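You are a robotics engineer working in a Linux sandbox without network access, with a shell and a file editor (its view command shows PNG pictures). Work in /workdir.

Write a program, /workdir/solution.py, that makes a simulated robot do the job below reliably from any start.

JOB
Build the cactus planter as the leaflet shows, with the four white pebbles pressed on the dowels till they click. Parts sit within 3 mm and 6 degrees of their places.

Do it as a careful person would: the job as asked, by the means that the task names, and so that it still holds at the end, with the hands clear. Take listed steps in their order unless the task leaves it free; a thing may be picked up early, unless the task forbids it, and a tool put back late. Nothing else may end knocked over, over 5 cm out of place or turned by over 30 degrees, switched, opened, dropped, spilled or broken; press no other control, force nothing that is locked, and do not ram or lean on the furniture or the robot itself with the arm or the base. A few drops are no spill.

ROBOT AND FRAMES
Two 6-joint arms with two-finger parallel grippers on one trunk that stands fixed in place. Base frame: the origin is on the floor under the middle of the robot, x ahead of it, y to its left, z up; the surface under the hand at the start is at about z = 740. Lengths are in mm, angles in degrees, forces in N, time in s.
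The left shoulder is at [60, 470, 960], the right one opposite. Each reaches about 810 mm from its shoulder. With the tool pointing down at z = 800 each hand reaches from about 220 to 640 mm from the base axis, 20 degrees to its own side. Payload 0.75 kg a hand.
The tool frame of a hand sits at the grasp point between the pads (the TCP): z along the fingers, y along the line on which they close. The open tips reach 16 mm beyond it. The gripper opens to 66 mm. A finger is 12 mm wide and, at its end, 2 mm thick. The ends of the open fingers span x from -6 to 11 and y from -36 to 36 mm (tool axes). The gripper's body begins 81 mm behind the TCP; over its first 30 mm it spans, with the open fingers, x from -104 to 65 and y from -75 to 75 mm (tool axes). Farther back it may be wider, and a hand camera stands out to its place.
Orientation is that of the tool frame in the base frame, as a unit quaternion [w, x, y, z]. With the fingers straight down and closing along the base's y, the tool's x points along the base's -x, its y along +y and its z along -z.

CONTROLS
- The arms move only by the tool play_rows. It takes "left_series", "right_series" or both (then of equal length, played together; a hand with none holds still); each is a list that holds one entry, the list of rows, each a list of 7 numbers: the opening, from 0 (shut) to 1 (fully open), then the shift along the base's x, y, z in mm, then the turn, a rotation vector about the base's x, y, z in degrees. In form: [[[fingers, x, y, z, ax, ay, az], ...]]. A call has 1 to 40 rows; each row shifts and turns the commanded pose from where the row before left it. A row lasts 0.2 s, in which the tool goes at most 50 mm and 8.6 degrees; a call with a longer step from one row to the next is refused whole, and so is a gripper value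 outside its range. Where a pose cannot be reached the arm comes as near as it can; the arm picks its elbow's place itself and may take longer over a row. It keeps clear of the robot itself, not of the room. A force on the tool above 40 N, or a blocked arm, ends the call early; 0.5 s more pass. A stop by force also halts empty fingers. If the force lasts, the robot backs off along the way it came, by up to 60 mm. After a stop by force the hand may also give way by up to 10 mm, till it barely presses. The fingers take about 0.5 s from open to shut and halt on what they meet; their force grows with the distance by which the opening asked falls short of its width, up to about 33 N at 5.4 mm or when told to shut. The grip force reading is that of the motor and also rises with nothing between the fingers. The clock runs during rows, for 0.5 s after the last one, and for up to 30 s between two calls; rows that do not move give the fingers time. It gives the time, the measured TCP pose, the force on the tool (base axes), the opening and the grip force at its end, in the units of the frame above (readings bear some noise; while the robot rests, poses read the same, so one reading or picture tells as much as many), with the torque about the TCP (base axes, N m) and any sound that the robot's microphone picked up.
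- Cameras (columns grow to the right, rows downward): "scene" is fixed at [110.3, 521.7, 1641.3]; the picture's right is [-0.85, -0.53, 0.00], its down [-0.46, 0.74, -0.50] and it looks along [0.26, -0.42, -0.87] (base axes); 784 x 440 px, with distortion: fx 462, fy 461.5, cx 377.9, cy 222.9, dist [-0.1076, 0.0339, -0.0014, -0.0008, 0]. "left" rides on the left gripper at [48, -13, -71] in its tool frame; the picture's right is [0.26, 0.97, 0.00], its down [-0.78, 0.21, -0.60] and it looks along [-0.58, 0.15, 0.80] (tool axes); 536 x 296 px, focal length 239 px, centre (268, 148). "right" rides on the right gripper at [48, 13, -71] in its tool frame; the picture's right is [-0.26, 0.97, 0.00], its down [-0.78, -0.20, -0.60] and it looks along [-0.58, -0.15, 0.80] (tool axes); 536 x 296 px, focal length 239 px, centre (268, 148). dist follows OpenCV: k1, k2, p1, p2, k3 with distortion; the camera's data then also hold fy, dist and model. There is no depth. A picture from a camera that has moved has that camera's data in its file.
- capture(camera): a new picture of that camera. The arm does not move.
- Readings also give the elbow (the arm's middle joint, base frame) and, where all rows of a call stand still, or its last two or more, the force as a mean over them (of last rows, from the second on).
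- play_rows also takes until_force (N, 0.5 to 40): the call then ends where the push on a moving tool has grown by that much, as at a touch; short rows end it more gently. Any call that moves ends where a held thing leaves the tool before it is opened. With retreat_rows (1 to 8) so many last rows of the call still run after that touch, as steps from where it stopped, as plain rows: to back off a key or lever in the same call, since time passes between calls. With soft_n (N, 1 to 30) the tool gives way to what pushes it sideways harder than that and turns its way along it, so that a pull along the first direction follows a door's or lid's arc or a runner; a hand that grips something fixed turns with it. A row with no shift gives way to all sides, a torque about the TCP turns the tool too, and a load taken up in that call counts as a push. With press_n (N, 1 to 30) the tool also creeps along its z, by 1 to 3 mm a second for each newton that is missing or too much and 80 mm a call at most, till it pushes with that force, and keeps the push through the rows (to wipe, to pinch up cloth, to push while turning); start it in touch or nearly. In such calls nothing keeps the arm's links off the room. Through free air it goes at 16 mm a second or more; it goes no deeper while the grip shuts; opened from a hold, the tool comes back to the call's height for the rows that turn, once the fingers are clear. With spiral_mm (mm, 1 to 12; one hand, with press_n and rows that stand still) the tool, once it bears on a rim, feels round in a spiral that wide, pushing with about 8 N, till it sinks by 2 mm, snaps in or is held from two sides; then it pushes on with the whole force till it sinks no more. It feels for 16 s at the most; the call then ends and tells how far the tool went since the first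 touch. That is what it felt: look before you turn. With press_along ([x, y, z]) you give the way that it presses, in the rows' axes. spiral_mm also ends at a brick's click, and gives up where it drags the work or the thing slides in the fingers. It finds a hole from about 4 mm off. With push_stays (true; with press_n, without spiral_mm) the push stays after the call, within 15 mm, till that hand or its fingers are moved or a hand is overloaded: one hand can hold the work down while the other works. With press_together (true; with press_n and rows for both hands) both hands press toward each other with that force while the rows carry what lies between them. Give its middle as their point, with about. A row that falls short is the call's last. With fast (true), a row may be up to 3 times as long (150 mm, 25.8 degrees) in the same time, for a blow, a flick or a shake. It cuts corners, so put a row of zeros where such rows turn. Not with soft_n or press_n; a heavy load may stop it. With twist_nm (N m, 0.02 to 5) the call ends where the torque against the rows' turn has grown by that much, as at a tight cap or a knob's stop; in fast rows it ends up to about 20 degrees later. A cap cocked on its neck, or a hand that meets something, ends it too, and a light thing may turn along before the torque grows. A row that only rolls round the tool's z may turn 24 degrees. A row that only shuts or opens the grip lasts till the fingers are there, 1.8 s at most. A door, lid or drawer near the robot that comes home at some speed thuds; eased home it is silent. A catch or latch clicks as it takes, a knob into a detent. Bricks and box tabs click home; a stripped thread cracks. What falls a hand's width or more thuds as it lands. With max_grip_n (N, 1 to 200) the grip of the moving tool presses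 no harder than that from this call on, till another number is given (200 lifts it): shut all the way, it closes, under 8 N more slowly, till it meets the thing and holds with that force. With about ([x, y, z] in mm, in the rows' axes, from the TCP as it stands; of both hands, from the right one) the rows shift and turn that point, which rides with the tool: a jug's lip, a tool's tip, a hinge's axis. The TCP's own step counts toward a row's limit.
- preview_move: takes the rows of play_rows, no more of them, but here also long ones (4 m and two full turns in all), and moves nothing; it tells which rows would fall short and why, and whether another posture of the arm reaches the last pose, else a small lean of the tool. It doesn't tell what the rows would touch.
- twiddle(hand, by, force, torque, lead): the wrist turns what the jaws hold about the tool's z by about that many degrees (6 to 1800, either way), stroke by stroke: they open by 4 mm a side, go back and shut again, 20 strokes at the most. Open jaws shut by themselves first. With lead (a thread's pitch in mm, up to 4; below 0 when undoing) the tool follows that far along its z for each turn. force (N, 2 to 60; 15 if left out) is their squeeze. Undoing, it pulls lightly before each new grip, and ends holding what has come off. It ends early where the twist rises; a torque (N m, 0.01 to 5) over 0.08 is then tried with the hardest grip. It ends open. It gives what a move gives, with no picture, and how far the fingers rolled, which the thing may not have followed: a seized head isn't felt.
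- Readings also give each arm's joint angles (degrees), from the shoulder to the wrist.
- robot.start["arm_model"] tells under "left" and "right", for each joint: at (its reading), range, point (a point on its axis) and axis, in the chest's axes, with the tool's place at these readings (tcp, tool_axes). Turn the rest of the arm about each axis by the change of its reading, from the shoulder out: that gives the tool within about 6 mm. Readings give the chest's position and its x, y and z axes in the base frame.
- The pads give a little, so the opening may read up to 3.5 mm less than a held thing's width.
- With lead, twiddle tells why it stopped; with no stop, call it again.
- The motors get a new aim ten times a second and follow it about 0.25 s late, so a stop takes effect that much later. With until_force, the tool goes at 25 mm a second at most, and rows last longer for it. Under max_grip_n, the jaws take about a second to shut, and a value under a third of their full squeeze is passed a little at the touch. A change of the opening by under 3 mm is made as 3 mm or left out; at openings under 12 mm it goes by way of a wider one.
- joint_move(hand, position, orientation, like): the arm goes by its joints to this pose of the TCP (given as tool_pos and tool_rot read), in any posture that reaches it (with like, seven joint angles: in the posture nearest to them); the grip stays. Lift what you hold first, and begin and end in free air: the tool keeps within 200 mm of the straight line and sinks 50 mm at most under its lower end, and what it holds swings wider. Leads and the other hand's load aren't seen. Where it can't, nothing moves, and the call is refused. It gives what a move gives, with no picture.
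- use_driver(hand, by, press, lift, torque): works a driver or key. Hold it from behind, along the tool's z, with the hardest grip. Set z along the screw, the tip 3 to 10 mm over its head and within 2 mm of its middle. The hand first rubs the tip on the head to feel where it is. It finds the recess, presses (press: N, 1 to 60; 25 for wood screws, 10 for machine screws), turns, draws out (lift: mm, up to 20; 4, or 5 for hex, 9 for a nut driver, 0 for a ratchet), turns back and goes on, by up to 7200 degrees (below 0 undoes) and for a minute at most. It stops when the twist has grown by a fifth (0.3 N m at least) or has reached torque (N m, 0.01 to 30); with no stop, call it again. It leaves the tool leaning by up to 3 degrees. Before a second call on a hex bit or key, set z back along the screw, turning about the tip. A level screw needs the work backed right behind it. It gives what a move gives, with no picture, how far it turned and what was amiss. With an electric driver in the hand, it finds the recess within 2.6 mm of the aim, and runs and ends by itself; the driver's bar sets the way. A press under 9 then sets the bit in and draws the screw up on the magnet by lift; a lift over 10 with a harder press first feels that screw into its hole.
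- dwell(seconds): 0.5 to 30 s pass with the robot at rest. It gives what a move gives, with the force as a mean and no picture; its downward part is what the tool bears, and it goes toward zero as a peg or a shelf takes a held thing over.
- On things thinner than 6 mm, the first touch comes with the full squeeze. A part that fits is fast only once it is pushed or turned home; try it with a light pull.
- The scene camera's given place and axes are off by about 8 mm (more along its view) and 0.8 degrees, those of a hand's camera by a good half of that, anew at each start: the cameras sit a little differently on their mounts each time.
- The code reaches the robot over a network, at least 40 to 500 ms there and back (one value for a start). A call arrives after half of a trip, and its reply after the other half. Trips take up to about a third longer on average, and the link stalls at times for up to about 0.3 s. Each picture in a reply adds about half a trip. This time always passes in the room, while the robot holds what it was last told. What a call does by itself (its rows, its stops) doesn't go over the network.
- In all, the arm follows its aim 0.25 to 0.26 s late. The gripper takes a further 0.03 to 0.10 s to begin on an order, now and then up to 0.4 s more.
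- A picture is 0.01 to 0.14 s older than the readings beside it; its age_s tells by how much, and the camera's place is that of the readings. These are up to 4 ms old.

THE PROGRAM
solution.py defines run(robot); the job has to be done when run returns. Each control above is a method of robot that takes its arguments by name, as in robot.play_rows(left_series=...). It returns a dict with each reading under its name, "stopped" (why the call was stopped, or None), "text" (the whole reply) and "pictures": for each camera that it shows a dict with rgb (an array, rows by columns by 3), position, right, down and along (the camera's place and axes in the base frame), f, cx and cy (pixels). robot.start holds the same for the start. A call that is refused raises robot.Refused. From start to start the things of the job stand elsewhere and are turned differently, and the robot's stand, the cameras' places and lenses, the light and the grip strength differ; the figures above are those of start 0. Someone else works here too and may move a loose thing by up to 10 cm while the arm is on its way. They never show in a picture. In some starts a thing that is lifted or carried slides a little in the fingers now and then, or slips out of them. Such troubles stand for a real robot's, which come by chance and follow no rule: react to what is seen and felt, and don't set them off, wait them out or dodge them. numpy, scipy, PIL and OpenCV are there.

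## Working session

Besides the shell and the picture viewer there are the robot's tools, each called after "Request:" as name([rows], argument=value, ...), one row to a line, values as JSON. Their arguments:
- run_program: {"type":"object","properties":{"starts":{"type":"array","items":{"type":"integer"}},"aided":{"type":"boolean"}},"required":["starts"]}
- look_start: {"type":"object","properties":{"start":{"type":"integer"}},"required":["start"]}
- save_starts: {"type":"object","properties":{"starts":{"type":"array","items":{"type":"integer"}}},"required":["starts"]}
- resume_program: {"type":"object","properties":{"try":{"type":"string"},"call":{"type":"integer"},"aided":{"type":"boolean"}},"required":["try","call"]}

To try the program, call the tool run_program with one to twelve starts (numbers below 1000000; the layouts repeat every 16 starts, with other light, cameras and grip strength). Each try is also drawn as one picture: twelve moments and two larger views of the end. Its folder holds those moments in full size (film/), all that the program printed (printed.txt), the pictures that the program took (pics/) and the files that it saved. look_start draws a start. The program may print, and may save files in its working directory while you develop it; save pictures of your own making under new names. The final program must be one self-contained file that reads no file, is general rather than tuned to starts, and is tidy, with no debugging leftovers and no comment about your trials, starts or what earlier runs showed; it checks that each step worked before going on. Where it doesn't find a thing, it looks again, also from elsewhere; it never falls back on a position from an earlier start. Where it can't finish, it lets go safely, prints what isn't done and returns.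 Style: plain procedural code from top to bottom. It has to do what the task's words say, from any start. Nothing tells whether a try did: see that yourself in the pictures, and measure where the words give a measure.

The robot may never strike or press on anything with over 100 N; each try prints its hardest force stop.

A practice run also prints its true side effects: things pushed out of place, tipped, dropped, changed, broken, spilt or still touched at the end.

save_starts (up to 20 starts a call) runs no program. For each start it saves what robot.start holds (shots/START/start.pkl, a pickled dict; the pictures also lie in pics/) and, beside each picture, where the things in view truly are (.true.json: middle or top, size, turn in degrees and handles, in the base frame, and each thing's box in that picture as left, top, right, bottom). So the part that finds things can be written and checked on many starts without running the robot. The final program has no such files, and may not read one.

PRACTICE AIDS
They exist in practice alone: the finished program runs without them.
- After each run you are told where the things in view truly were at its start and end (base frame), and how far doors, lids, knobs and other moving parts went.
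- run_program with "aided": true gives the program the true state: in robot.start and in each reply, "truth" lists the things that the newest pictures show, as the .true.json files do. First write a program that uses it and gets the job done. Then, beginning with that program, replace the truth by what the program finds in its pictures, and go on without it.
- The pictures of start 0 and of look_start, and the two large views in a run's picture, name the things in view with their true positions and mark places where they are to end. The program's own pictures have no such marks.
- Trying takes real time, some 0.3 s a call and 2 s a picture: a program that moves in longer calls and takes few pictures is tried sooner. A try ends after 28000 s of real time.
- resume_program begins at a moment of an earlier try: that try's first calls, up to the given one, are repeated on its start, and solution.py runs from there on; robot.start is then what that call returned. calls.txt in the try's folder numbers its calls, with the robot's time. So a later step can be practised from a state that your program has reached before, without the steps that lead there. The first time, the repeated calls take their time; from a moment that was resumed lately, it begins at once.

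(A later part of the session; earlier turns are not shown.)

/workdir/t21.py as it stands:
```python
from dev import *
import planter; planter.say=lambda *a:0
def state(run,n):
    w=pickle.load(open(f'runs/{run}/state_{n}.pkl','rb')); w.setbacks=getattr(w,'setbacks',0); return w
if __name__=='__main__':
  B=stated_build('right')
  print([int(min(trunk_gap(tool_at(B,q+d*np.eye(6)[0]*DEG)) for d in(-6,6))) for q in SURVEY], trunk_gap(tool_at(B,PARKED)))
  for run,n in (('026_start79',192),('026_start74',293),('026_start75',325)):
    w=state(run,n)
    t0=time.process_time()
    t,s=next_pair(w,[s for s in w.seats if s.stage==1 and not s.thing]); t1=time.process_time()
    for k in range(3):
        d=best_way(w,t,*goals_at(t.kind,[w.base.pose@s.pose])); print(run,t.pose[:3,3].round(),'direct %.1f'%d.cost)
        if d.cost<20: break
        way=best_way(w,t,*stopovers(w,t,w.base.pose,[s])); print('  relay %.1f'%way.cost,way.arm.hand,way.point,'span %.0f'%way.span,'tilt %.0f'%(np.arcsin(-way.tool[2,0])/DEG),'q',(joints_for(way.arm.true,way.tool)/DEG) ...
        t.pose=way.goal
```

View /workdir/runs/032_start173/film.png

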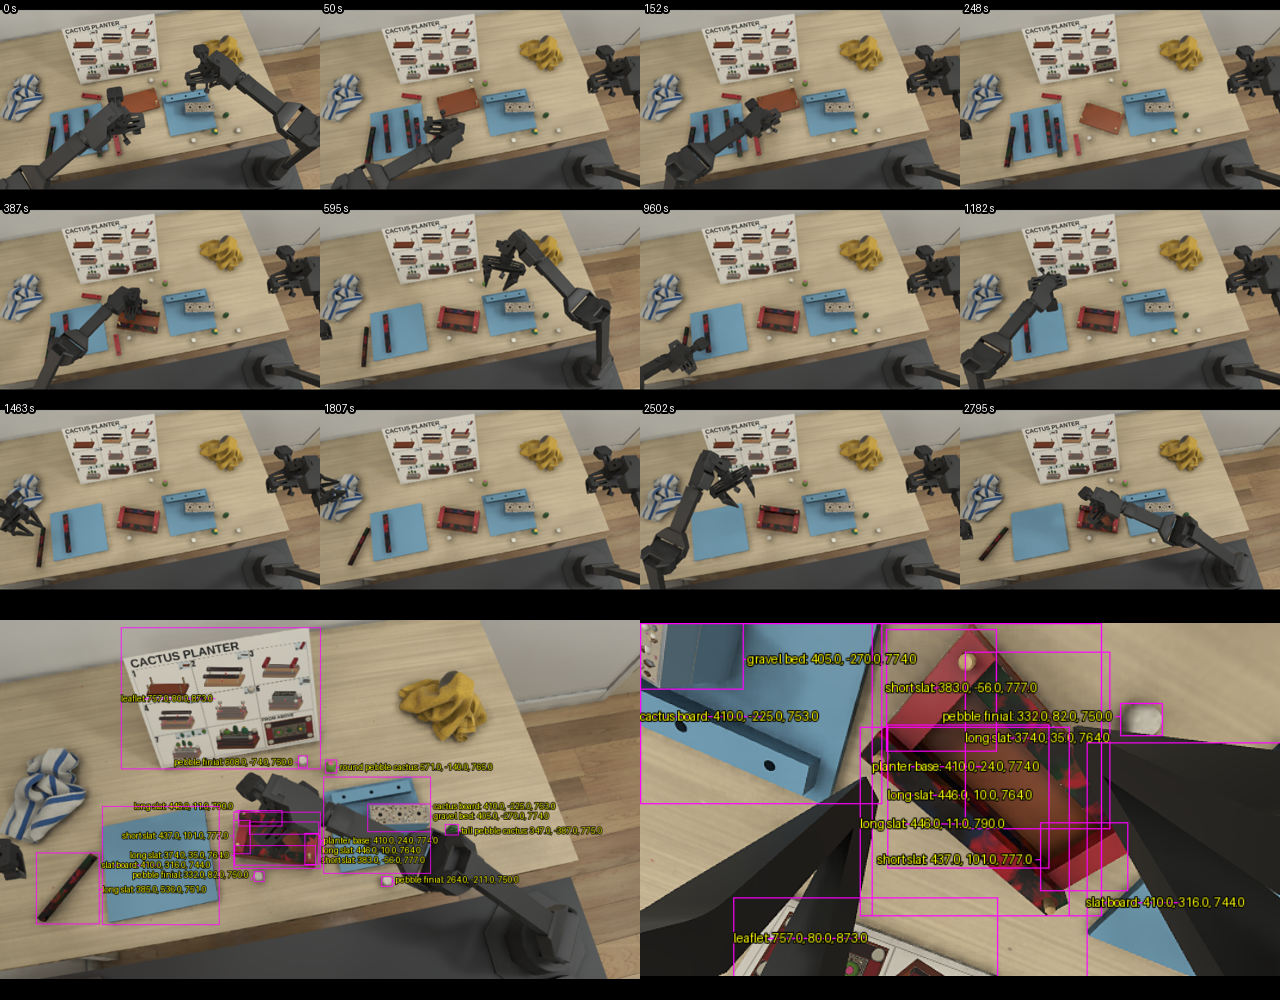

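```bash
cd /workdir && cp solution.py solution_032.py && ls runs/032_start173 runs/032_start173/pics | head -20; ls runs/032_start173/pics | wc -l; head -c 1500 runs/032_start173/calls.txt; cat replay.py | head -60; cat t26.py
```

```text
runs/032_start173:
calls.txt
film
film.png
pics
printed.txt
solution.py

runs/032_start173/pics:
000_left.json
000_left.png
000_right.json
000_right.png
000_scene.json
000_scene.png
005_left.json
005_left.png
006_right.json
006_right.png
014_left.json
1080
1 0.9 s joint_move
2 1.8 s joint_move
3 6.3 s dwell
4 6.4 s capture
5 6.5 s capture
6 10.7 s play_rows
7 11.7 s play_rows
8 14.7 s play_rows
9 15.7 s play_rows
10 18.2 s play_rows
11 18.3 s capture
12 20.6 s play_rows
13 20.7 s capture
14 23.5 s play_rows
15 23.6 s capture
16 28.2 s play_rows
17 28.3 s capture
18 30.3 s play_rows
19 30.4 s capture
20 35.6 s play_rows
21 35.6 s capture
22 38.1 s play_rows
23 38.1 s capture
24 40.5 s play_rows
25 40.6 s capture
26 43.9 s play_rows
27 44.0 s capture
28 50.2 s play_rows
29 50.3 s capture
30 53.3 s play_rows
31 53.4 s capture
32 56.2 s play_rows
33 56.3 s capture
34 58.7 s play_rows
35 58.8 s capture
36 62.8 s play_rows
37 62.8 s capture
38 67.0 s play_rows
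39 69.6 s play_rows
40 69.7 s capture
41 71.9 s play_rows
42 72.0 s capture
43 74.8 s play_rows
44 74.9 s capture
45 79.5 s play_rows
46 79.5 s capture
47 81.6 s play_rows
48 81.6 s capture
49 86.9 s play_rows
50 86.9 s capture
51 89.3 s play_rows
52 89.4 s capture
53 91.8 s play_rows
54 91.9 s capture
55 95.1 s play_rows
56 95.2 s capture
57 101.4 s play_rows
58 101.5 s capture
59 104.5 s play_rows
60 104.6 s capture
61 107.4 s play_rows
62 107.5 s capture
63 109.9 s play_rows
64 110.0 s capture
65 114.1 s play_rows
66 114.1 s capture
67 118.4 s play_rows
68 144.3 s play_rows
69 144.3 s capture
70 148.1 s play_rows
71 148.1 s capture
72 151.8 s play_rows
73 151.9 s capture
74 159.2 s play_rows
75 159.9 s joint_move
76 160.0 s capture
77 162.5 s play_rows
78 162.6 s capture
79 """python replay.py RUN: re-runs a logged try offline with its own solution.py and stores the state at every refit in RUN/fits.pkl"""
import os,sys,pickle,copy,importlib.util,tempfile
os.environ['OPENBLAS_NUM_THREADS']='1'
import devlog
class Fake:
    class Refused(Exception): pass
    def __init__(s,L): s.L=L; s.start=L[0][2]; s.n=0; s.i=0
    def __getattr__(s,name):
        def call(**kw):
            s.n+=1; s.i+=1
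            if s.i>=len(s.L) or s.n>s.hi: raise EOFError
            assert s.L[s.i][0]==name,(s.i,name,s.L[s.i][0]); return s.L[s.i][2]
        return call
def replay(run,lo=0,hi=1e9):
    path='/workdir/runs/'+run; L=devlog.load(path+'/log.pkl'); fake=Fake(L); fake.hi=hi
    spec=importlib.util.spec_from_file_location('old',path+'/solution.py'); m=importlib.util.module_from_spec(spec); spec.loader.exec_module(m)
    out=[]; real=m.refit
    def refit(world,views,*a,**k):
        robot,world.robot=world.robot,None
        out.append((robot.n,pickle.dumps((world,views,a,k)))) if lo<=robot.n<=hi else 0; world.robot=robot
        return real(world,views,*a,**k)
    m.refit=refit; devlog.Log.keep=lambda *a:0; devlog.Log.put=lambda s,n,k,r:setattr(s,'last',r); os.chdir(tempfile.mkdtemp()); print(os.getcwd())
    os.system(f'cp {path}/opts.json .')
    try: m.run(fake)
    except Exception as e: print('ended by',repr(e))
    pickle.dump(dict(out),open(path+'/fits.pkl','wb')); print([n for n,_ in out])
if __name__=='__main__': replay(sys.argv[1],*map(int,sys.argv[2:]))
from t21 import *
from t17 import stream
def views_of(run,w,lo,hi):
    out=[]
    for n,(name,kw,r,t) in enumerate(stream(run)):
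        if n>hi: break
        if 'left_tool_pos' in r: note(w,r)
        if n>=lo and name=='capture':
            v=new_view(w.arms[kw['camera']],r['pictures'][kw['camera']]); mask_fingers(v); paint(v); v.n=n; out.append(v)
    return out
def states(run): return sorted(int(p.split('_')[-1][:-4]) for p in glob.glob(f'runs/{run}/state_*'))
if __name__=='__main__':
    run='027_start91'; w=state(run,1059); V=views_of(run,w,998,1133); ims=[]
    for t in w.things:
        if t.kind in CACTI[::2]:
            p=t.pose[:3,3]
            for v in nearest_views(V,p,5):
                c=pixels_of(v,camera_of(v),p-[0,0,3]).astype(int); px=v.rgb[c[1]-2:c[1]+3,c[0]-2:c[0]+3].reshape(-1,3).mean(0); r,g,b=np.log(px/v.arm.table_colour+.04)
                print(t.kind,v.n,v.arm.hand,px.round(),'hue %.0f sat %.2f'%(np.degrees(np.arctan2(b-g-.17,r-g+.09)),np.hypot(b-g-.17,r-g+.09)),[v.maps[k][c[1],c[0]] for k in('green','teal')])
                ims.append(draw(w,v,[t],3,crop=(p,130)))
    save(ims,5); print([a.table_colour for a in w.arms.values()])
```

```bash
cd /workdir && awk '{print $1,$2,$4}' runs/032_start173/calls.txt | awk '$3=="joint_move"{printf "%s(%d) ", $1,$2}'; echo; ls runs/032_start173/pics | grep png | tr '\n' ' ' | sed 's/.png//g; s/_left/L/g; s/_right/R/g' | cut -c1-3000; cat runs/032_start173/pics/100_*.json 2>/dev/null | head -30; ls runs/032_start173/film
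```

```text
1(0) 2(1) 75(159) 103(210) 123(253) 142(287) 181(347) 219(399) 258(450) 295(500) 305(511) 372(656) 375(659) 378(662) 443(802) 517(960) 520(966) 523(970) 596(1122) 599(1125) 672(1280) 747(1438) 750(1442) 823(1594) 827(1606) 830(1613) 903(1771) 906(1774) 980(1929) 983(1937) 986(1941) 1060(2094) 1063(2098) 1138(2254) 1211(2408) 1247(2457) 1250(2460) 1253(2464) 1326(2616) 1399(2771) 
000L 000R 000_scene 005L 006R 014L 016L 019L 021L 024L 027L 029L 031L 034L 037L 039L 042L 044L 047L 051R 053R 056R 058R 061R 064R 066R 068R 071R 074R 076R 079R 081R 084R 088L 090L 092L 097L 099L 1000L 1002L 1004L 1006L 1008L 1010L 1012L 1015R 1017R 1019R 1021R 1023R 1025R 1027R 1029R 1031R 1033R 1035R 1037R 1039R 103L 1041R 1046L 1049L 1052L 1054L 1067L 1069L 106L 1071L 1073L 1075L 1077L 1079L 1081L 1083L 1085L 1087L 1089L 108L 1091L 1093L 1096R 1098R 1100R 1102R 1104R 1107R 1109R 1111R 1113R 1115R 1117R 1119R 1121R 1123R 1127L 1130L 1132L 1146L 1148L 1150L 1152L 1154L 1156L 1159L 1161L 1163L 1165L 1167L 1169L 1171L 1173L 1176R 1178R 1180R 1182R 1184R 1186R 1188R 1190R 1192R 1194R 1196R 1198R 1200R 1202R 1207L 1209L 120L 1221L 1223L 1225L 1227L 1229L 122L 1231L 1233L 1235L 1237L 1239L 1241L 1243L 1245L 1247L 124L 1250R 1252R 1254R 1256R 1258R 1260R 1262R 1264R 1266R 1268R 1270R 1272R 1274R 1276R 1281L 1283L 1287L 1289L 1291L 1293L 1296L 129R 1306L 1310L 1314L 1317L 131R 1320L 1323L 1325L 1337L 1339L 1341L 1343L 1345L 1348L 1350L 1352L 1354L 1356L 1358L 1360L 1362L 1364L 1367R 1369R 1371R 1373R 1375R 1377R 1379R 1381R 1383R 1385R 1387R 1389R 1391R 1393R 1397L 1399L 1412L 1414L 1416L 1418L 1420L 1422L 1424L 1426L 1428L 1430L 1432L 1434L 1436L 1438L 143R 1441R 1443R 1445R 1447R 1449R 1451R 1453R 1455R 1457R 1459R 145R 1461R 1463R 1465R 1467R 1471L 1474L 147R 152L 154L 165L 168L 170L 173L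 175L 181L 183L 187L 189L 192L 199L 208L 212L 216L 218L 222L 224L 226L 228L 232L 240L 249L 253L 256L 258L 262L 265L 267L 269L 272L 283L 290L 294L 297L 299L 305L 307L 309L 311L 314L 322L 329L 333L 336L 338L 344L 355L 357L 359L 362L 364L 366L 368L 370L 372L 374L 376L 379L 381L 383L 386R 388R 390R 392R 394R 397R 399R 401R 403R 405R 407R 409R 411R 413R 418L 421L 425L 431L 433L 435L 437L 439L 441L 443L 445L 448L 450L 452L 454L 456L 458L 461R 463R 465R 467R 470R 472R 474R 476R 478R 480R 482R 484R 486R 488R 493L 495L 508L 510L 512L 514L 516L 518L 521L 523L 525L 527L 529L 531L 533L 535L 538R 540R 542R 544R 547R 549R 551R 553R 555R 557R 559R 561R 563R 565R 570L 573L 576L 578L 590L 592L 594L 596L 598L 600L 602L 605L 607L 609L 611L 613L 615L 617L 620R 622R 624R 626R 628R 630R 632R 634R 637R 639R 641R 643R 645R 647R 652L 655L 657L 669L 671L 673L 675L 677L 679L 681L 683L 685L 687L 690L 692L 694L 696L 699R 701R 703R 705R 707R 709R 711R 713R 715R 717R 719R 721R 723R 725R 730L 732L 746L 748L 750L 753L 755L 757L 759L 761L 763L 765L 767L 769L 771L 773L 776R 778R 780R 782R 784R 786R 788R 790R 792R 795R 797R 799R 801R 803R 807L 810L 812L 825L 827L 829L 831L 833L 835L 837L 839L 841L 843L 845L 847L 849L 851L 854R 856R 858R 860R 862R 864R 866R 868R 871R 873R 875R 877R 879R 881R 885L 889L 892L 894L 907L 909L 911L 913L 915L 917L 919L 921L 923L 925L 927L 929L 931L 933L 936R 938R 940R 942R 944R 946R 948R 950R 953R 955R 957R 959R 961R 963R 967L 970L 972L 985L 987L 989L 992L 994L 996L 998L 
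00_0s.png
01_50s.png
02_152s.png
03_248s.png
04_387s.png
05_595s.png
06_960s.png
07_1182s.png
08_1463s.png
09_1807s.png
10_2502s.png
11_2795s.png
```

```bash
cd /workdir && cat src/p6*
```

```text
# ---------------------------------------------------------------- room for the hand

RELAY_ONLY = 20.0  # a way that costs this much is not good enough to fit a part


def box_points(xs, ys, zs):
    """Points on the front and the sides of a box in the tool frame."""
    front = [[x, y, zs[0]] for x in np.linspace(*xs) for y in np.linspace(*ys)]
    return np.array(front + [[x, y, z] for x, y, _ in front for z in zs[1:] if x in xs[:2] or y in ys[:2]])


BODY_POINTS = np.vstack([box_points((-104, 65, 9), (-75, 75, 8), (-81, -111)),
                         box_points((30, 70, 3), (-36, 36, 4), (-66,)),
                         box_points((-55, 55, 3), (-55, 55, 3), (-150, -200, -240))])
FINGER_POINTS = np.vstack([piece.points[::2] for piece in FINGERS[1]] + [FINGERS[1][0].corners])


def finger_points(opening):
    one = FINGER_POINTS + [0, opening / 2, 0]
    return np.vstack([one, one * [1, -1, 1]])


def height_map(world, without=()):
    """The height of the table and of all that lies on it."""
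    grid = grid_of(WHOLE_TABLE, TABLE).astype(float)
    heights = np.broadcast_to(world.clutter, grid.shape[:2]).astype(np.float32)
    for thing in world.things:
        if any(thing is other for other in without):
            continue
        pose = pose_of(thing)
        near = length(grid[..., :2] - pose[:2, 3]) < length(CORNERS[thing.kind]).max() + CELL
        eye = pose[:3, 3] + 1e5 * UP
        for piece in SHAPES[thing.kind]:
            tops = eye[2] + hit_distances(piece, pose, eye, grid[near] - eye, 0.01) * (TABLE - eye[2])
            heights[near] = np.maximum(heights[near], tops)
    return heights


def widened(heights, cells):
    return cv2.dilate(heights, cv2.getStructuringElement(cv2.MORPH_ELLIPSE, (2 * cells + 1,) * 2))


def headroom(heights, tools, points):
    """For each tool pose, the least height of these tool points over the map."""
    places = points @ np.swapaxes(tools[:, :3, :3], 1, 2) + tools[:, None, :3, 3]
    return (places[..., 2] - height_at(heights, places)).min(1)


def crowding(maps, tools, width):
    """A cost for how close the hand comes to the surroundings while it holds or frees a thing this wide."""
    around, everything = maps
    fingers = np.vstack([finger_points(width), finger_points(min(width + 2 * SPARE, FULL_OPENING))])
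    body = headroom(widened(everything, 3), tools, BODY_POINTS)
    cost = np.where(body > 3, 2 * ramp(body, 18, 3), np.inf)
    for cells, penalty in ((3, 0.7), (2, 1.5), (1, 4), (0, np.inf)):
        cost[headroom(widened(around, cells), tools, fingers) < 1] += penalty
    return cost


def trunk_gap(tools):
    """How far the wrist, or the gripper's motor if it is low, is from where the arm would meet the robot's trunk."""
    wrist, motor = tools @ [0, 0, -WRIST_TO_TCP, 1], tools @ [-104, 0, -100, 1]
    return np.minimum(wrist[..., 0] - 206, motor[..., 0] - 196 + 3 * np.maximum(motor[..., 2] - 850, 0))


def strain(arm, tools):
    """A cost for how near to its limits the arm comes at these tool poses; infinite where it cannot go."""
    joints = joints_for(arm.true, tools)
    margins = np.minimum(joints - JOINT_LOW, JOINT_HIGH - joints)
    body = tools[..., :2, 3] - 100 * tools[..., :2, 2]
    crammed = length(body - arm.true.shoulder[:2, 3])
    lowest = tools[..., 2, 3] + (tools[..., 2, :3] @ box_points((-104, 65, 2), (-75, 75, 2), (-81,)).T).min(-1)
    cost = ramp(margins, np.array([30, 7, 43, 110, 25, 30]) * DEG, 0) ** 2 @ [1.5, 1.5, 4, 1.5, 1.5, 1.5]
    blind = tools[..., 2, :3] @ [-0.34, 0, 0.94] > -0.2  # the camera cannot look down at the work
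    cost += 3 * ramp(crammed, 240, 160) + 2 * ramp(trunk_gap(tools), 30, 0) + RELAY_ONLY * blind
    cost += 6 * ramp(abs(body[..., 1]), 500, 560)  # a wall may stand beside the table
    return np.where((margins.min(-1) > 0) & (crammed > 160) & (lowest > TABLE) & (trunk_gap(tools) > 0), cost, np.inf)


def varied(world, costs):
    """Costs that change with each setback, so that what has gone wrong is not tried in the same way again."""
    return costs + np.random.default_rng(world.setbacks).uniform(0, min(0.5 * world.setbacks, 3), len(costs))


def strains(arm, holds, poses):
    """The strain with each of the holds on a thing at each of the poses."""
    batches = np.array_split(holds, len(holds) * len(poses) // 20000 + 1)
    return np.vstack([strain(arm, poses @ batch[:, None]) for batch in batches])


# ---------------------------------------------------------------- grasps

SPARE = 8.0
TILTS = np.arange(-56, 57, 7) * DEG
SKEWS = np.array([0, -18, 18, -34, 34]) * DEG
MOST_ROLL = 12 * DEG


def pinches(thing, awkward):
    """Where the thing may be pinched: point and closing line in its own frame, width, depth of the tips, cost."""
    kind, up = thing.kind, pose_of(thing)[2, :3]
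    if kind.endswith("slat"):
        spots = (0, -22, 22, -44, 44) if kind == "long slat" else (0, -15, 15)
        spots = np.array([0, -0.7, 0.7]) * CORNERS[kind][:, 0].max() if awkward else spots
        return [((x, 0, 0), (0, 1, 0), 22, 3.5 + 8 * max(abs(up[1]) - 0.1, 0), abs(x) / 18) for x in spots]
    if kind == "bed":
        return [((x, 0, BED[2] / 2 - 4), (0, 1, 0), BED[1], 6.5, abs(x) / 10) for x in (0, -15, 15)]
    if kind == "base":
        return [((x, y, 30), way, 8, 15, 0) for x, y in thing.handles for way in circle(24)[:12]]
    if abs(up[2]) < 0.93:
        ways = [np.cross(up, UP) / length(up[:2])] + [UP] * (kind == "pebble")
    else:
        ways = circle(4)[1:2] if kind == "flat cactus" else circle(24)[:12]
    spans = [np.sort(SHAPES[kind][0].corners @ way)[[0, -1]] for way in ways]
    depth, slant = (10, 0.7) if kind in CACTI else (7.5, 0)
    return [(way * span.mean(), way, np.ptp(span), depth, slant * abs(way[0]) ** 1.5) for way, span in zip(ways, spans)]


def grasps(world, thing, maps, awkward=False):
    """Poses of the tool that pinches the thing; holds are the same in the frame of the thing once it is gripped.

    Some grasps reach farther by closing askew, and leave it to the fingers to turn the thing."""
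    pose = pose_of(thing)
    ground = widened(maps[0], 1)
    skews = SKEWS if awkward or thing.kind == "flat cactus" and proper(thing) else [0]
    parts = []
    for (point, way, width, depth, cost), skew in product(pinches(thing, awkward), skews):
        centre, closing = apply(pose, point), pose[:3, :3] @ way
        across = shift(*centre) @ turn(2, np.arctan2(closing[1], closing[0]) - np.pi / 2)
        roll = np.arcsin(closing[2])
        rolled = across @ turn(2, skew) @ turn(0, np.clip(roll, -MOST_ROLL, MOST_ROLL) * (abs(roll) > 9 * DEG))
        gripped = rolled @ turn(0, -roll) @ inverse(across) @ pose
        tools = np.concatenate([rolled @ turn(2, flip) @ turn(1, TILTS) for flip in (0, np.pi)])
        tools = tools @ TOOL_DOWN @ shift(-PAD_X, 0, -2)
        span = (width + 22 * abs(np.sin(skew))) / np.cos(skew)
        fingers = finger_points(min(span + 2 * SPARE, FULL_OPENING))
        tips = (fingers @ tools[:, 2, :3].T).min(0) + tools[:, 2, 3]
        rise = np.maximum(np.maximum(centre[2] - depth - tips, 2.5 - headroom(ground, tools, fingers)), 0)
        tools[:, 2, 3] += rise
        shallow = ramp(centre[2] - tips - rise, min(depth, 7), 0.3 * depth)
        tilts = np.tile(TILTS, 2) + 25 * DEG * (thing.kind in CACTI)
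        costs = cost + 3 * shallow + (tilts / (30 * DEG)) ** 2 + RELAY_ONLY * awkward + abs(skew) / (7 * DEG)
        parts.append((tools, inverse(gripped) @ tools, np.tile(point, (len(tools), 1)), np.full(len(tools), width),
                      np.full(len(tools), span), np.where(shallow < 1, costs + crowding(maps, tools, span), np.inf)))
    tools, holds, points, widths, spans, costs = map(np.concatenate, zip(*parts))
    return SimpleNamespace(tools=tools, holds=holds, points=points, widths=widths, spans=spans, costs=varied(world, costs))


def pick_cost(world, thing, pose):
    """How hard it would be to take the thing if it lay in this pose; out of reach, it grows with the distance."""
    before, thing.pose = thing.pose, pose
    options = grasps(world, thing, (height_map(world, [thing]), height_map(world)))
    thing.pose = before
    return min(min((options.costs + strain(arm, options.tools)).min(), 10 + length(pose[:2, 3] - arm.true.shoulder[:2, 3]) / 10)
               for arm in world.arms.values())


def best_ending(arm, around, holds, costs, width, goals, goal_costs):
    """The least cost of bringing a thing, held in one of these ways, to a goal; with that hold's and goal's number."""
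    totals = costs[:, None] + goal_costs + strains(arm, holds, goals)
    best = (np.inf, 0, 0)
    for some in np.array_split(np.argsort(totals.ravel()), totals.size // 150 + 1)[:300]:
        i, j = np.divmod(some, len(goals))
        if totals[i[0], j[0]] >= best[0]:
            break
        full = totals[i, j] + crowding((around, around), goals[j] @ holds[i], width)
        best = min(best, (full.min(), i[full.argmin()], j[full.argmin()]))
    return best


def best_way(world, thing, goals, goal_costs, awkward=False):
    """The cheapest way to take the thing and bring it to one of the goal poses; its cost may be infinite."""
    maps = height_map(world, [thing]), height_map(world)
    options = grasps(world, thing, maps, awkward)
    way = SimpleNamespace(thing=thing, cost=np.inf)
    for arm in world.arms.values():
        detour = length(joints_for(arm.true, options.tools) - arm.joints)
        costs = options.costs + strain(arm, options.tools) + 0.1 * detour
        usable = np.flatnonzero(np.isfinite(costs))
        if len(usable):
            cost, i, j = best_ending(arm, maps[0], options.holds[usable], costs[usable], options.widths.max(), goals, goal_costs)
            if cost < way.cost:
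                i = usable[i]
                way = SimpleNamespace(thing=thing, cost=cost, arm=arm, tool=options.tools[i], hold=options.holds[i],
                                      point=options.points[i], width=options.widths[i], span=options.spans[i], goal=goals[j])
    if np.isfinite(way.cost) or awkward or proper(thing) and not thing.kind.endswith("slat"):
        return way
    return best_way(world, thing, goals, goal_costs, awkward=True)


# ---------------------------------------------------------------- where the parts belong

def seat(stage, kind, x, y, z, yaw=0.0):
    """thing is the part that sits here; it is done once it has clicked or been seen to sit right."""
    return SimpleNamespace(stage=stage, kind=kind, pose=flat_pose(x, y, z + PLATE / 2, yaw), thing=None, done=False, tries=0)


def leaflet():
    """The seats of all parts in the frame of the base, whose x points to the robot's right."""
    x, y = DOWELS[0]
    seats = [seat(0, "long slat", 0, side * y, 0.5 * SLAT) for side in (-1, 1)]
    seats += [seat(1, "short slat", side * x, 0, 1.5 * SLAT, np.pi / 2) for side in (-1, 1)]
    seats += [seat(2, "long slat", 0, side * y, 2.5 * SLAT) for side in (-1, 1)]
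    seats += [seat(3, "pebble", *dowel, 3 * SLAT + PEBBLE / 2 + 1) for dowel in DOWELS]
    seats += [seat(4, "bed", 0, 0, BED[2] / 2 + 0.5)]
    for place, kind in enumerate(("round cactus", "tall cactus", "flat cactus")):
        seats.append(seat(5, kind, (place - 1) * HOLE_PITCH, 0, BED[2] + 1 - SHAPES[kind][0].corners[:, 2].min()))
    return seats


def seats_due(world):
    """The empty seats of the leaflet's first unfinished step."""
    empty = [seat for seat in world.seats if seat.thing is None]
    return [seat for seat in empty if seat.stage == empty[0].stage]


def likenesses(kind):
    """The turns after which a thing looks the same, or nearly so at a cost."""
    if kind.endswith("slat"):
        return np.array([turn(2, yaw) @ turn(0, roll) for yaw in (0, np.pi) for roll in (0, np.pi)]), np.zeros(4)
    if kind in ("bed", "base", "flat cactus"):
        return turn(2, [0, np.pi]), np.zeros(2)
    yaws = np.arange(24) * 15 * DEG
    return turn(2, yaws), (kind != "pebble") * 3.0 * (abs(np.sin(yaws)) > 0.01)


def goals_at(kind, poses):
    turns, costs = likenesses(kind)
    return np.concatenate([pose @ turns for pose in poses]), np.tile(costs, len(poses))


# ---------------------------------------------------------------- where to build and where to put things aside

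FRONT_EDGE = 300.0
RUB_RADIUS = 97.0  # how far from its middle the base rubs on the table
GRIP_LEVER = 27.0  # the twist that a gripped dowel bears, divided by the force that slides the base


def tilt_needed(arm, points, ways=None):
    """A cost for how far the tool must tilt, along these level ways or else outward, to reach the points."""
    out = points[..., :2] - arm.true.shoulder[:2, 3]
    ways = out / length(out)[..., None] if ways is None else ways[..., :2]
    ways = ways * np.sign((ways * out).sum(-1))[..., None]
    cost = np.full(out.shape[:-1], 12.0)
    for tilt in np.arange(48, -1, -6):
        spare = 590 - tilt**2 / 100 - length(out - WRIST_TO_TCP * np.sin(tilt * DEG) * ways)
        cost = np.where(spare > 0, np.minimum(cost, (tilt / 28) ** 2 + ramp(spare, 40, 0)), cost)
    return cost


def site_costs(world, sites):
    """For each pose of the base, how hard it is to bring all loose parts there."""
    total = np.zeros(len(sites))
    for thing in loose_parts(world):
        seats = [seat for seat in world.seats if seat.kind == thing.kind]
        poses = np.array([sites @ seat.pose for seat in seats])
        ways = None if thing.kind == "pebble" else poses[..., :3, 0]
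        costs = []
        for arm in world.arms.values():
            place = tilt_needed(arm, poses[..., :3, 3], ways)
            pick = tilt_needed(arm, thing.pose[:3, 3], thing.pose[:3, 0] if thing.kind.endswith("slat") else None)
            costs.append(place + (6 if thing.kind.endswith("slat") else 3) * (pick > 5))
        total += np.min(costs, 0).mean(0)
    return total


def loose_parts(world):
    return [thing for thing in world.things if thing.holder is None and thing.kind in KIT and thing.kind != "base"]


def spins_to(start, ends):
    return (np.arctan2(ends[:, 1, 0], ends[:, 0, 0]) - yaw_of(start) + np.pi) % (2 * np.pi) - np.pi


def handles(start, ends):
    """By which dowels the base can be slid to each end without pivoting in the grip: ends by dowels."""
    spins, moves = spins_to(start, ends), ends[:, :2, 3] - start[:2, 3]
    speeds = np.hypot(length(moves), RUB_RADIUS * spins) + 1e-6
    out = np.ones((len(ends), len(DOWELS)), bool)
    for share in (0.25, 0.75):
        xs, ys = np.moveaxis(turn(2, yaw_of(start) + share * spins)[:, :2, :2] @ DOWELS.T, 1, 0)
        levers = (RUB_RADIUS**2 * spins[:, None] - xs * moves[:, 1:] + ys * moves[:, :1]) / speeds[:, None]
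        out &= abs(levers) < GRIP_LEVER
    return out


def swept(start, ends, points, margin):
    """Which points the base comes within margin of on its straight way to each end: ends by points."""
    out = np.zeros((len(ends), len(points)), bool)
    for share in np.linspace(0.1, 1, 10):
        yaws = (yaw_of(start) + share * spins_to(start, ends))[:, None]
        away = points[None, :, :2] - (start[:2, 3] + share * (ends[:, :2, 3] - start[:2, 3]))[:, None]
        along = abs(away[..., 0] * np.cos(yaws) + away[..., 1] * np.sin(yaws)) - 98
        across = abs(away[..., 1] * np.cos(yaws) - away[..., 0] * np.sin(yaws)) - 53
        out |= np.hypot(np.maximum(along, 0), np.maximum(across, 0)) < margin * min(1, 0.2 + 1.6 * share)
    return out


def in_the_way(world, thing, sites):
    pose = pose_of(thing)
    points = apply(pose, SHAPES[thing.kind][0].points[::4 if thing.kind in BOARDS else 8])
    points = points[length(points[:, :2] - world.base.pose[:2, 3]) < 400]
    return swept(world.base.pose, sites, points, 8 if thing.kind in BOARDS else 18).any(1)


def ranked_sites(world):
    """Poses to which the base might be dragged, the best first, with their costs."""
    start = world.base.pose
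    sites = np.array([start] + [flat_pose(x, y, start[2, 3], yaw_of(start) + spin * DEG) for x in range(350, 540, 15)
                                for y in range(-150, 151, 15) for spin in range(-60, 61, 10)])
    sites = sites[handles(start, sites).any(1)]
    moved, turned = length(sites[:, :2, 3] - start[:2, 3]), length(sites[:, :2, 0] - start[:2, 0])
    costs = site_costs(world, sites) + 1.5 * (moved > 0) + moved / 150 + 2 * turned
    corners = CORNERS["base"] @ np.swapaxes(sites[:, :3, :3], 1, 2) + sites[:, None, :3, 3]
    costs[1:][((corners[1:, :, 0] < FRONT_EDGE) | (height_at(world.clutter, corners[1:]) > TABLE)).any(1)] = np.inf
    for thing in world.things:
        if thing is not world.base and thing.holder is None:
            rows = np.flatnonzero(costs[1:] < costs[0]) + 1
            toll = np.inf if thing.kind in (*BOARDS, "bed") else 5 if thing.kind in CACTI else 2
            costs[rows[in_the_way(world, thing, sites[rows])]] += toll
    order = np.argsort(costs)
    order = order[costs[order] <= costs[0]]
    return sites[order], costs[order]


def proper(thing):
    """Whether a loose part lies the way up in which it is to be fitted."""
    return pose_of(thing)[2, 2] > 0.85 or thing.kind.endswith("slat") and abs(pose_of(thing)[2, 2]) > 0.7


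def ways_to_rest(thing):
    """Turns in which the thing may be let go of, so that it settles as needed, with their costs."""
    now = pose_from(pose_of(thing)[:3, :3], np.zeros(3))
    if thing.kind == "pebble":
        leans, costs = ((0, 15, 27, 90), (0, 1, 3, 12)) if now[2, 2] > -0.7 else ((90, 112), (0, 2))
        return turn(1, np.array(leans) * DEG - lean_of(now)) @ turn(2, -np.arctan2(now[1, 2], now[0, 2])) @ now, np.array(costs)
    if thing.kind in CACTI:
        return np.array([now, turn(0, np.pi / 2), np.eye(4)]), np.array([4 * proper(thing), 2, 3])
    return np.array([np.eye(4), turn(0, 35 * DEG)]), np.array([0, 4])


def free_places(world, thing, site, rest):
    """Random poses, with costs, in which the thing lies turned so on free, level ground, clear of the base's way to the site."""
    poses = turn(2, world.dice.uniform(0, 2 * np.pi, 8000 if thing.kind in CACTI and not proper(thing) else 2000)) @ rest
    poses[:, :2, 3] = world.dice.uniform((FRONT_EDGE, -450), (620, 450), (len(poses), 2))
    heights = height_map(world, [thing])
    ground = height_at(heights, poses[:, :3, 3])
    poses[:, 2, 3] = ground - (CORNERS[thing.kind] @ rest[2, :3]).min()
    points = np.vstack([piece.points for piece in SHAPES[thing.kind]])
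    points = points[::len(points) // 50] @ np.swapaxes(poses[:, :3, :3], 1, 2) + poses[:, None, :3, 3]
    free = (ground < TABLE + 10) & (points[..., 0].min(1) > FRONT_EDGE)
    free &= (height_at(widened(heights, 4), points).max(1) < ground + 2) & (height_at(heights, points).min(1) > ground - 2)
    free[free] = ~swept(world.base.pose, site[None], points[free].reshape(-1, 3), 28).reshape(-1, points.shape[1]).any(1)
    if not free.any():
        raise Trouble(f"there is no room to put the {thing.kind} down")
    costs = 1.5 * (height_at(widened(heights, 9), points).max(1) > ground + 2)
    costs += length(poses[:, :3, 3] - pose_of(thing)[:3, 3]) / 300
    costs += 2 * (1 + poses[:, 0, 2]) * (abs(rest[2, 2]) < 0.6)  # it is best stood up if its foot points away
    return poses[free], costs[free]


def onward_costs(world, thing, site, seats, poses):
    """The cost of taking the part to one of the seats from each of these poses, which differ in place and yaw alone."""
    saved = snapshot(world)
    others = loose_parts(world) if site is not world.base.pose else []
    world.base.pose, thing.pose, thing.holder = site, poses[0], None
    ground = np.full((1, 1), apply(poses[0], CORNERS[thing.kind])[:, 2].min())
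    options, maps = grasps(world, thing, (ground, ground)), [height_map(world, [thing, *others])] * 2
    restore(world, saved)
    goals, goal_costs = goals_at(thing.kind, [site @ seat.pose for seat in seats])
    width, out = options.widths.max(), 30 + length(poses[:, :3, 3] - site[:3, 3]) / 30
    for arm in world.arms.values():
        totals = goal_costs + strains(arm, options.holds, goals)
        easiest = np.argsort(totals, 1)[:, :900 // len(totals) + 1]
        crowded = crowding(maps, (goals[easiest] @ options.holds[:, None]).reshape(-1, 4, 4), width)
        costs = options.costs + (np.take_along_axis(totals, easiest, 1) + crowded.reshape(easiest.shape)).min(1)
        holds = options.holds[np.isfinite(costs)]
        if len(holds):
            totals = costs[np.isfinite(costs), None] + strains(arm, holds, poses)
            out = np.minimum(out, totals.min(0) + np.minimum(crowding(maps, poses @ holds[totals.argmin(0)], width), 12))
    return out


def stopovers(world, thing, site, seats):
    """Goals at which the part can be put down so that it can go on to one of the seats, with the base at the site; with costs.

    A slat that is due may also change hands on the planter, between the two seats of its layer."""
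    goals, costs = [], []
    for rest, rest_cost in zip(*ways_to_rest(thing)):
        poses, place_costs = free_places(world, thing, site, rest)
        if site is world.base.pose and thing.kind.endswith("slat") and rest_cost == 0:
            across = seats[0].pose[:2, 3]
            middles = [site @ shift(*across * (share * (1 - 22 / length(across)) - 1)) @ seats[0].pose for share in np.linspace(-1, 1, 9)]
            poses, place_costs = np.concatenate([poses, middles]), np.r_[place_costs, np.ones(len(middles))]
        onward = onward_costs(world, thing, site, seats, poses if thing.kind in CACTI else poses @ inverse(rest))
        for likeness in [np.eye(4)] if thing.kind in STONES else likenesses(thing.kind)[0]:
            goals.append(poses @ likeness)
            costs.append(rest_cost + place_costs + onward)
    return np.concatenate(goals), np.concatenate(costs)
```

```bash
cd /workdir && cat runs/032_start173/pics/576_left.json | tr -d ' \n'; echo; cat > mont.py <<'E'
import sys,cv2,numpy as np,glob
run=sys.argv[1]; cols=int(sys.argv[2]); ims=[]
for n in sys.argv[3:]:
    p=glob.glob(f'runs/{run}/pics/{int(n):03d}_*.png')[0]; im=cv2.imread(p); cv2.putText(im,p.split('/')[-1][:-4],(5,18),0,0.6,(0,255,255),2); ims.append(im)
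while len(ims)%cols: ims.append(ims[0]*0)
cv2.imwrite('v/a.png',np.vstack([np.hstack(ims[i:i+cols]) for i in range(0,len(ims),cols)]))
E
python mont.py 032_start173 3 418 421 425 493 495 570 573 576 578 652 655 657 1207 1209 1399
```

```text
{"position":[257.2,458.3,871.3],"right":[-0.24,0.9445,0.2243],"down":[0.8303,0.08,0.5515],"along":[0.503,0.3185,-0.8034],"f":238.9,"cx":268.0,"cy":148.0,"age_s":0.022}
```

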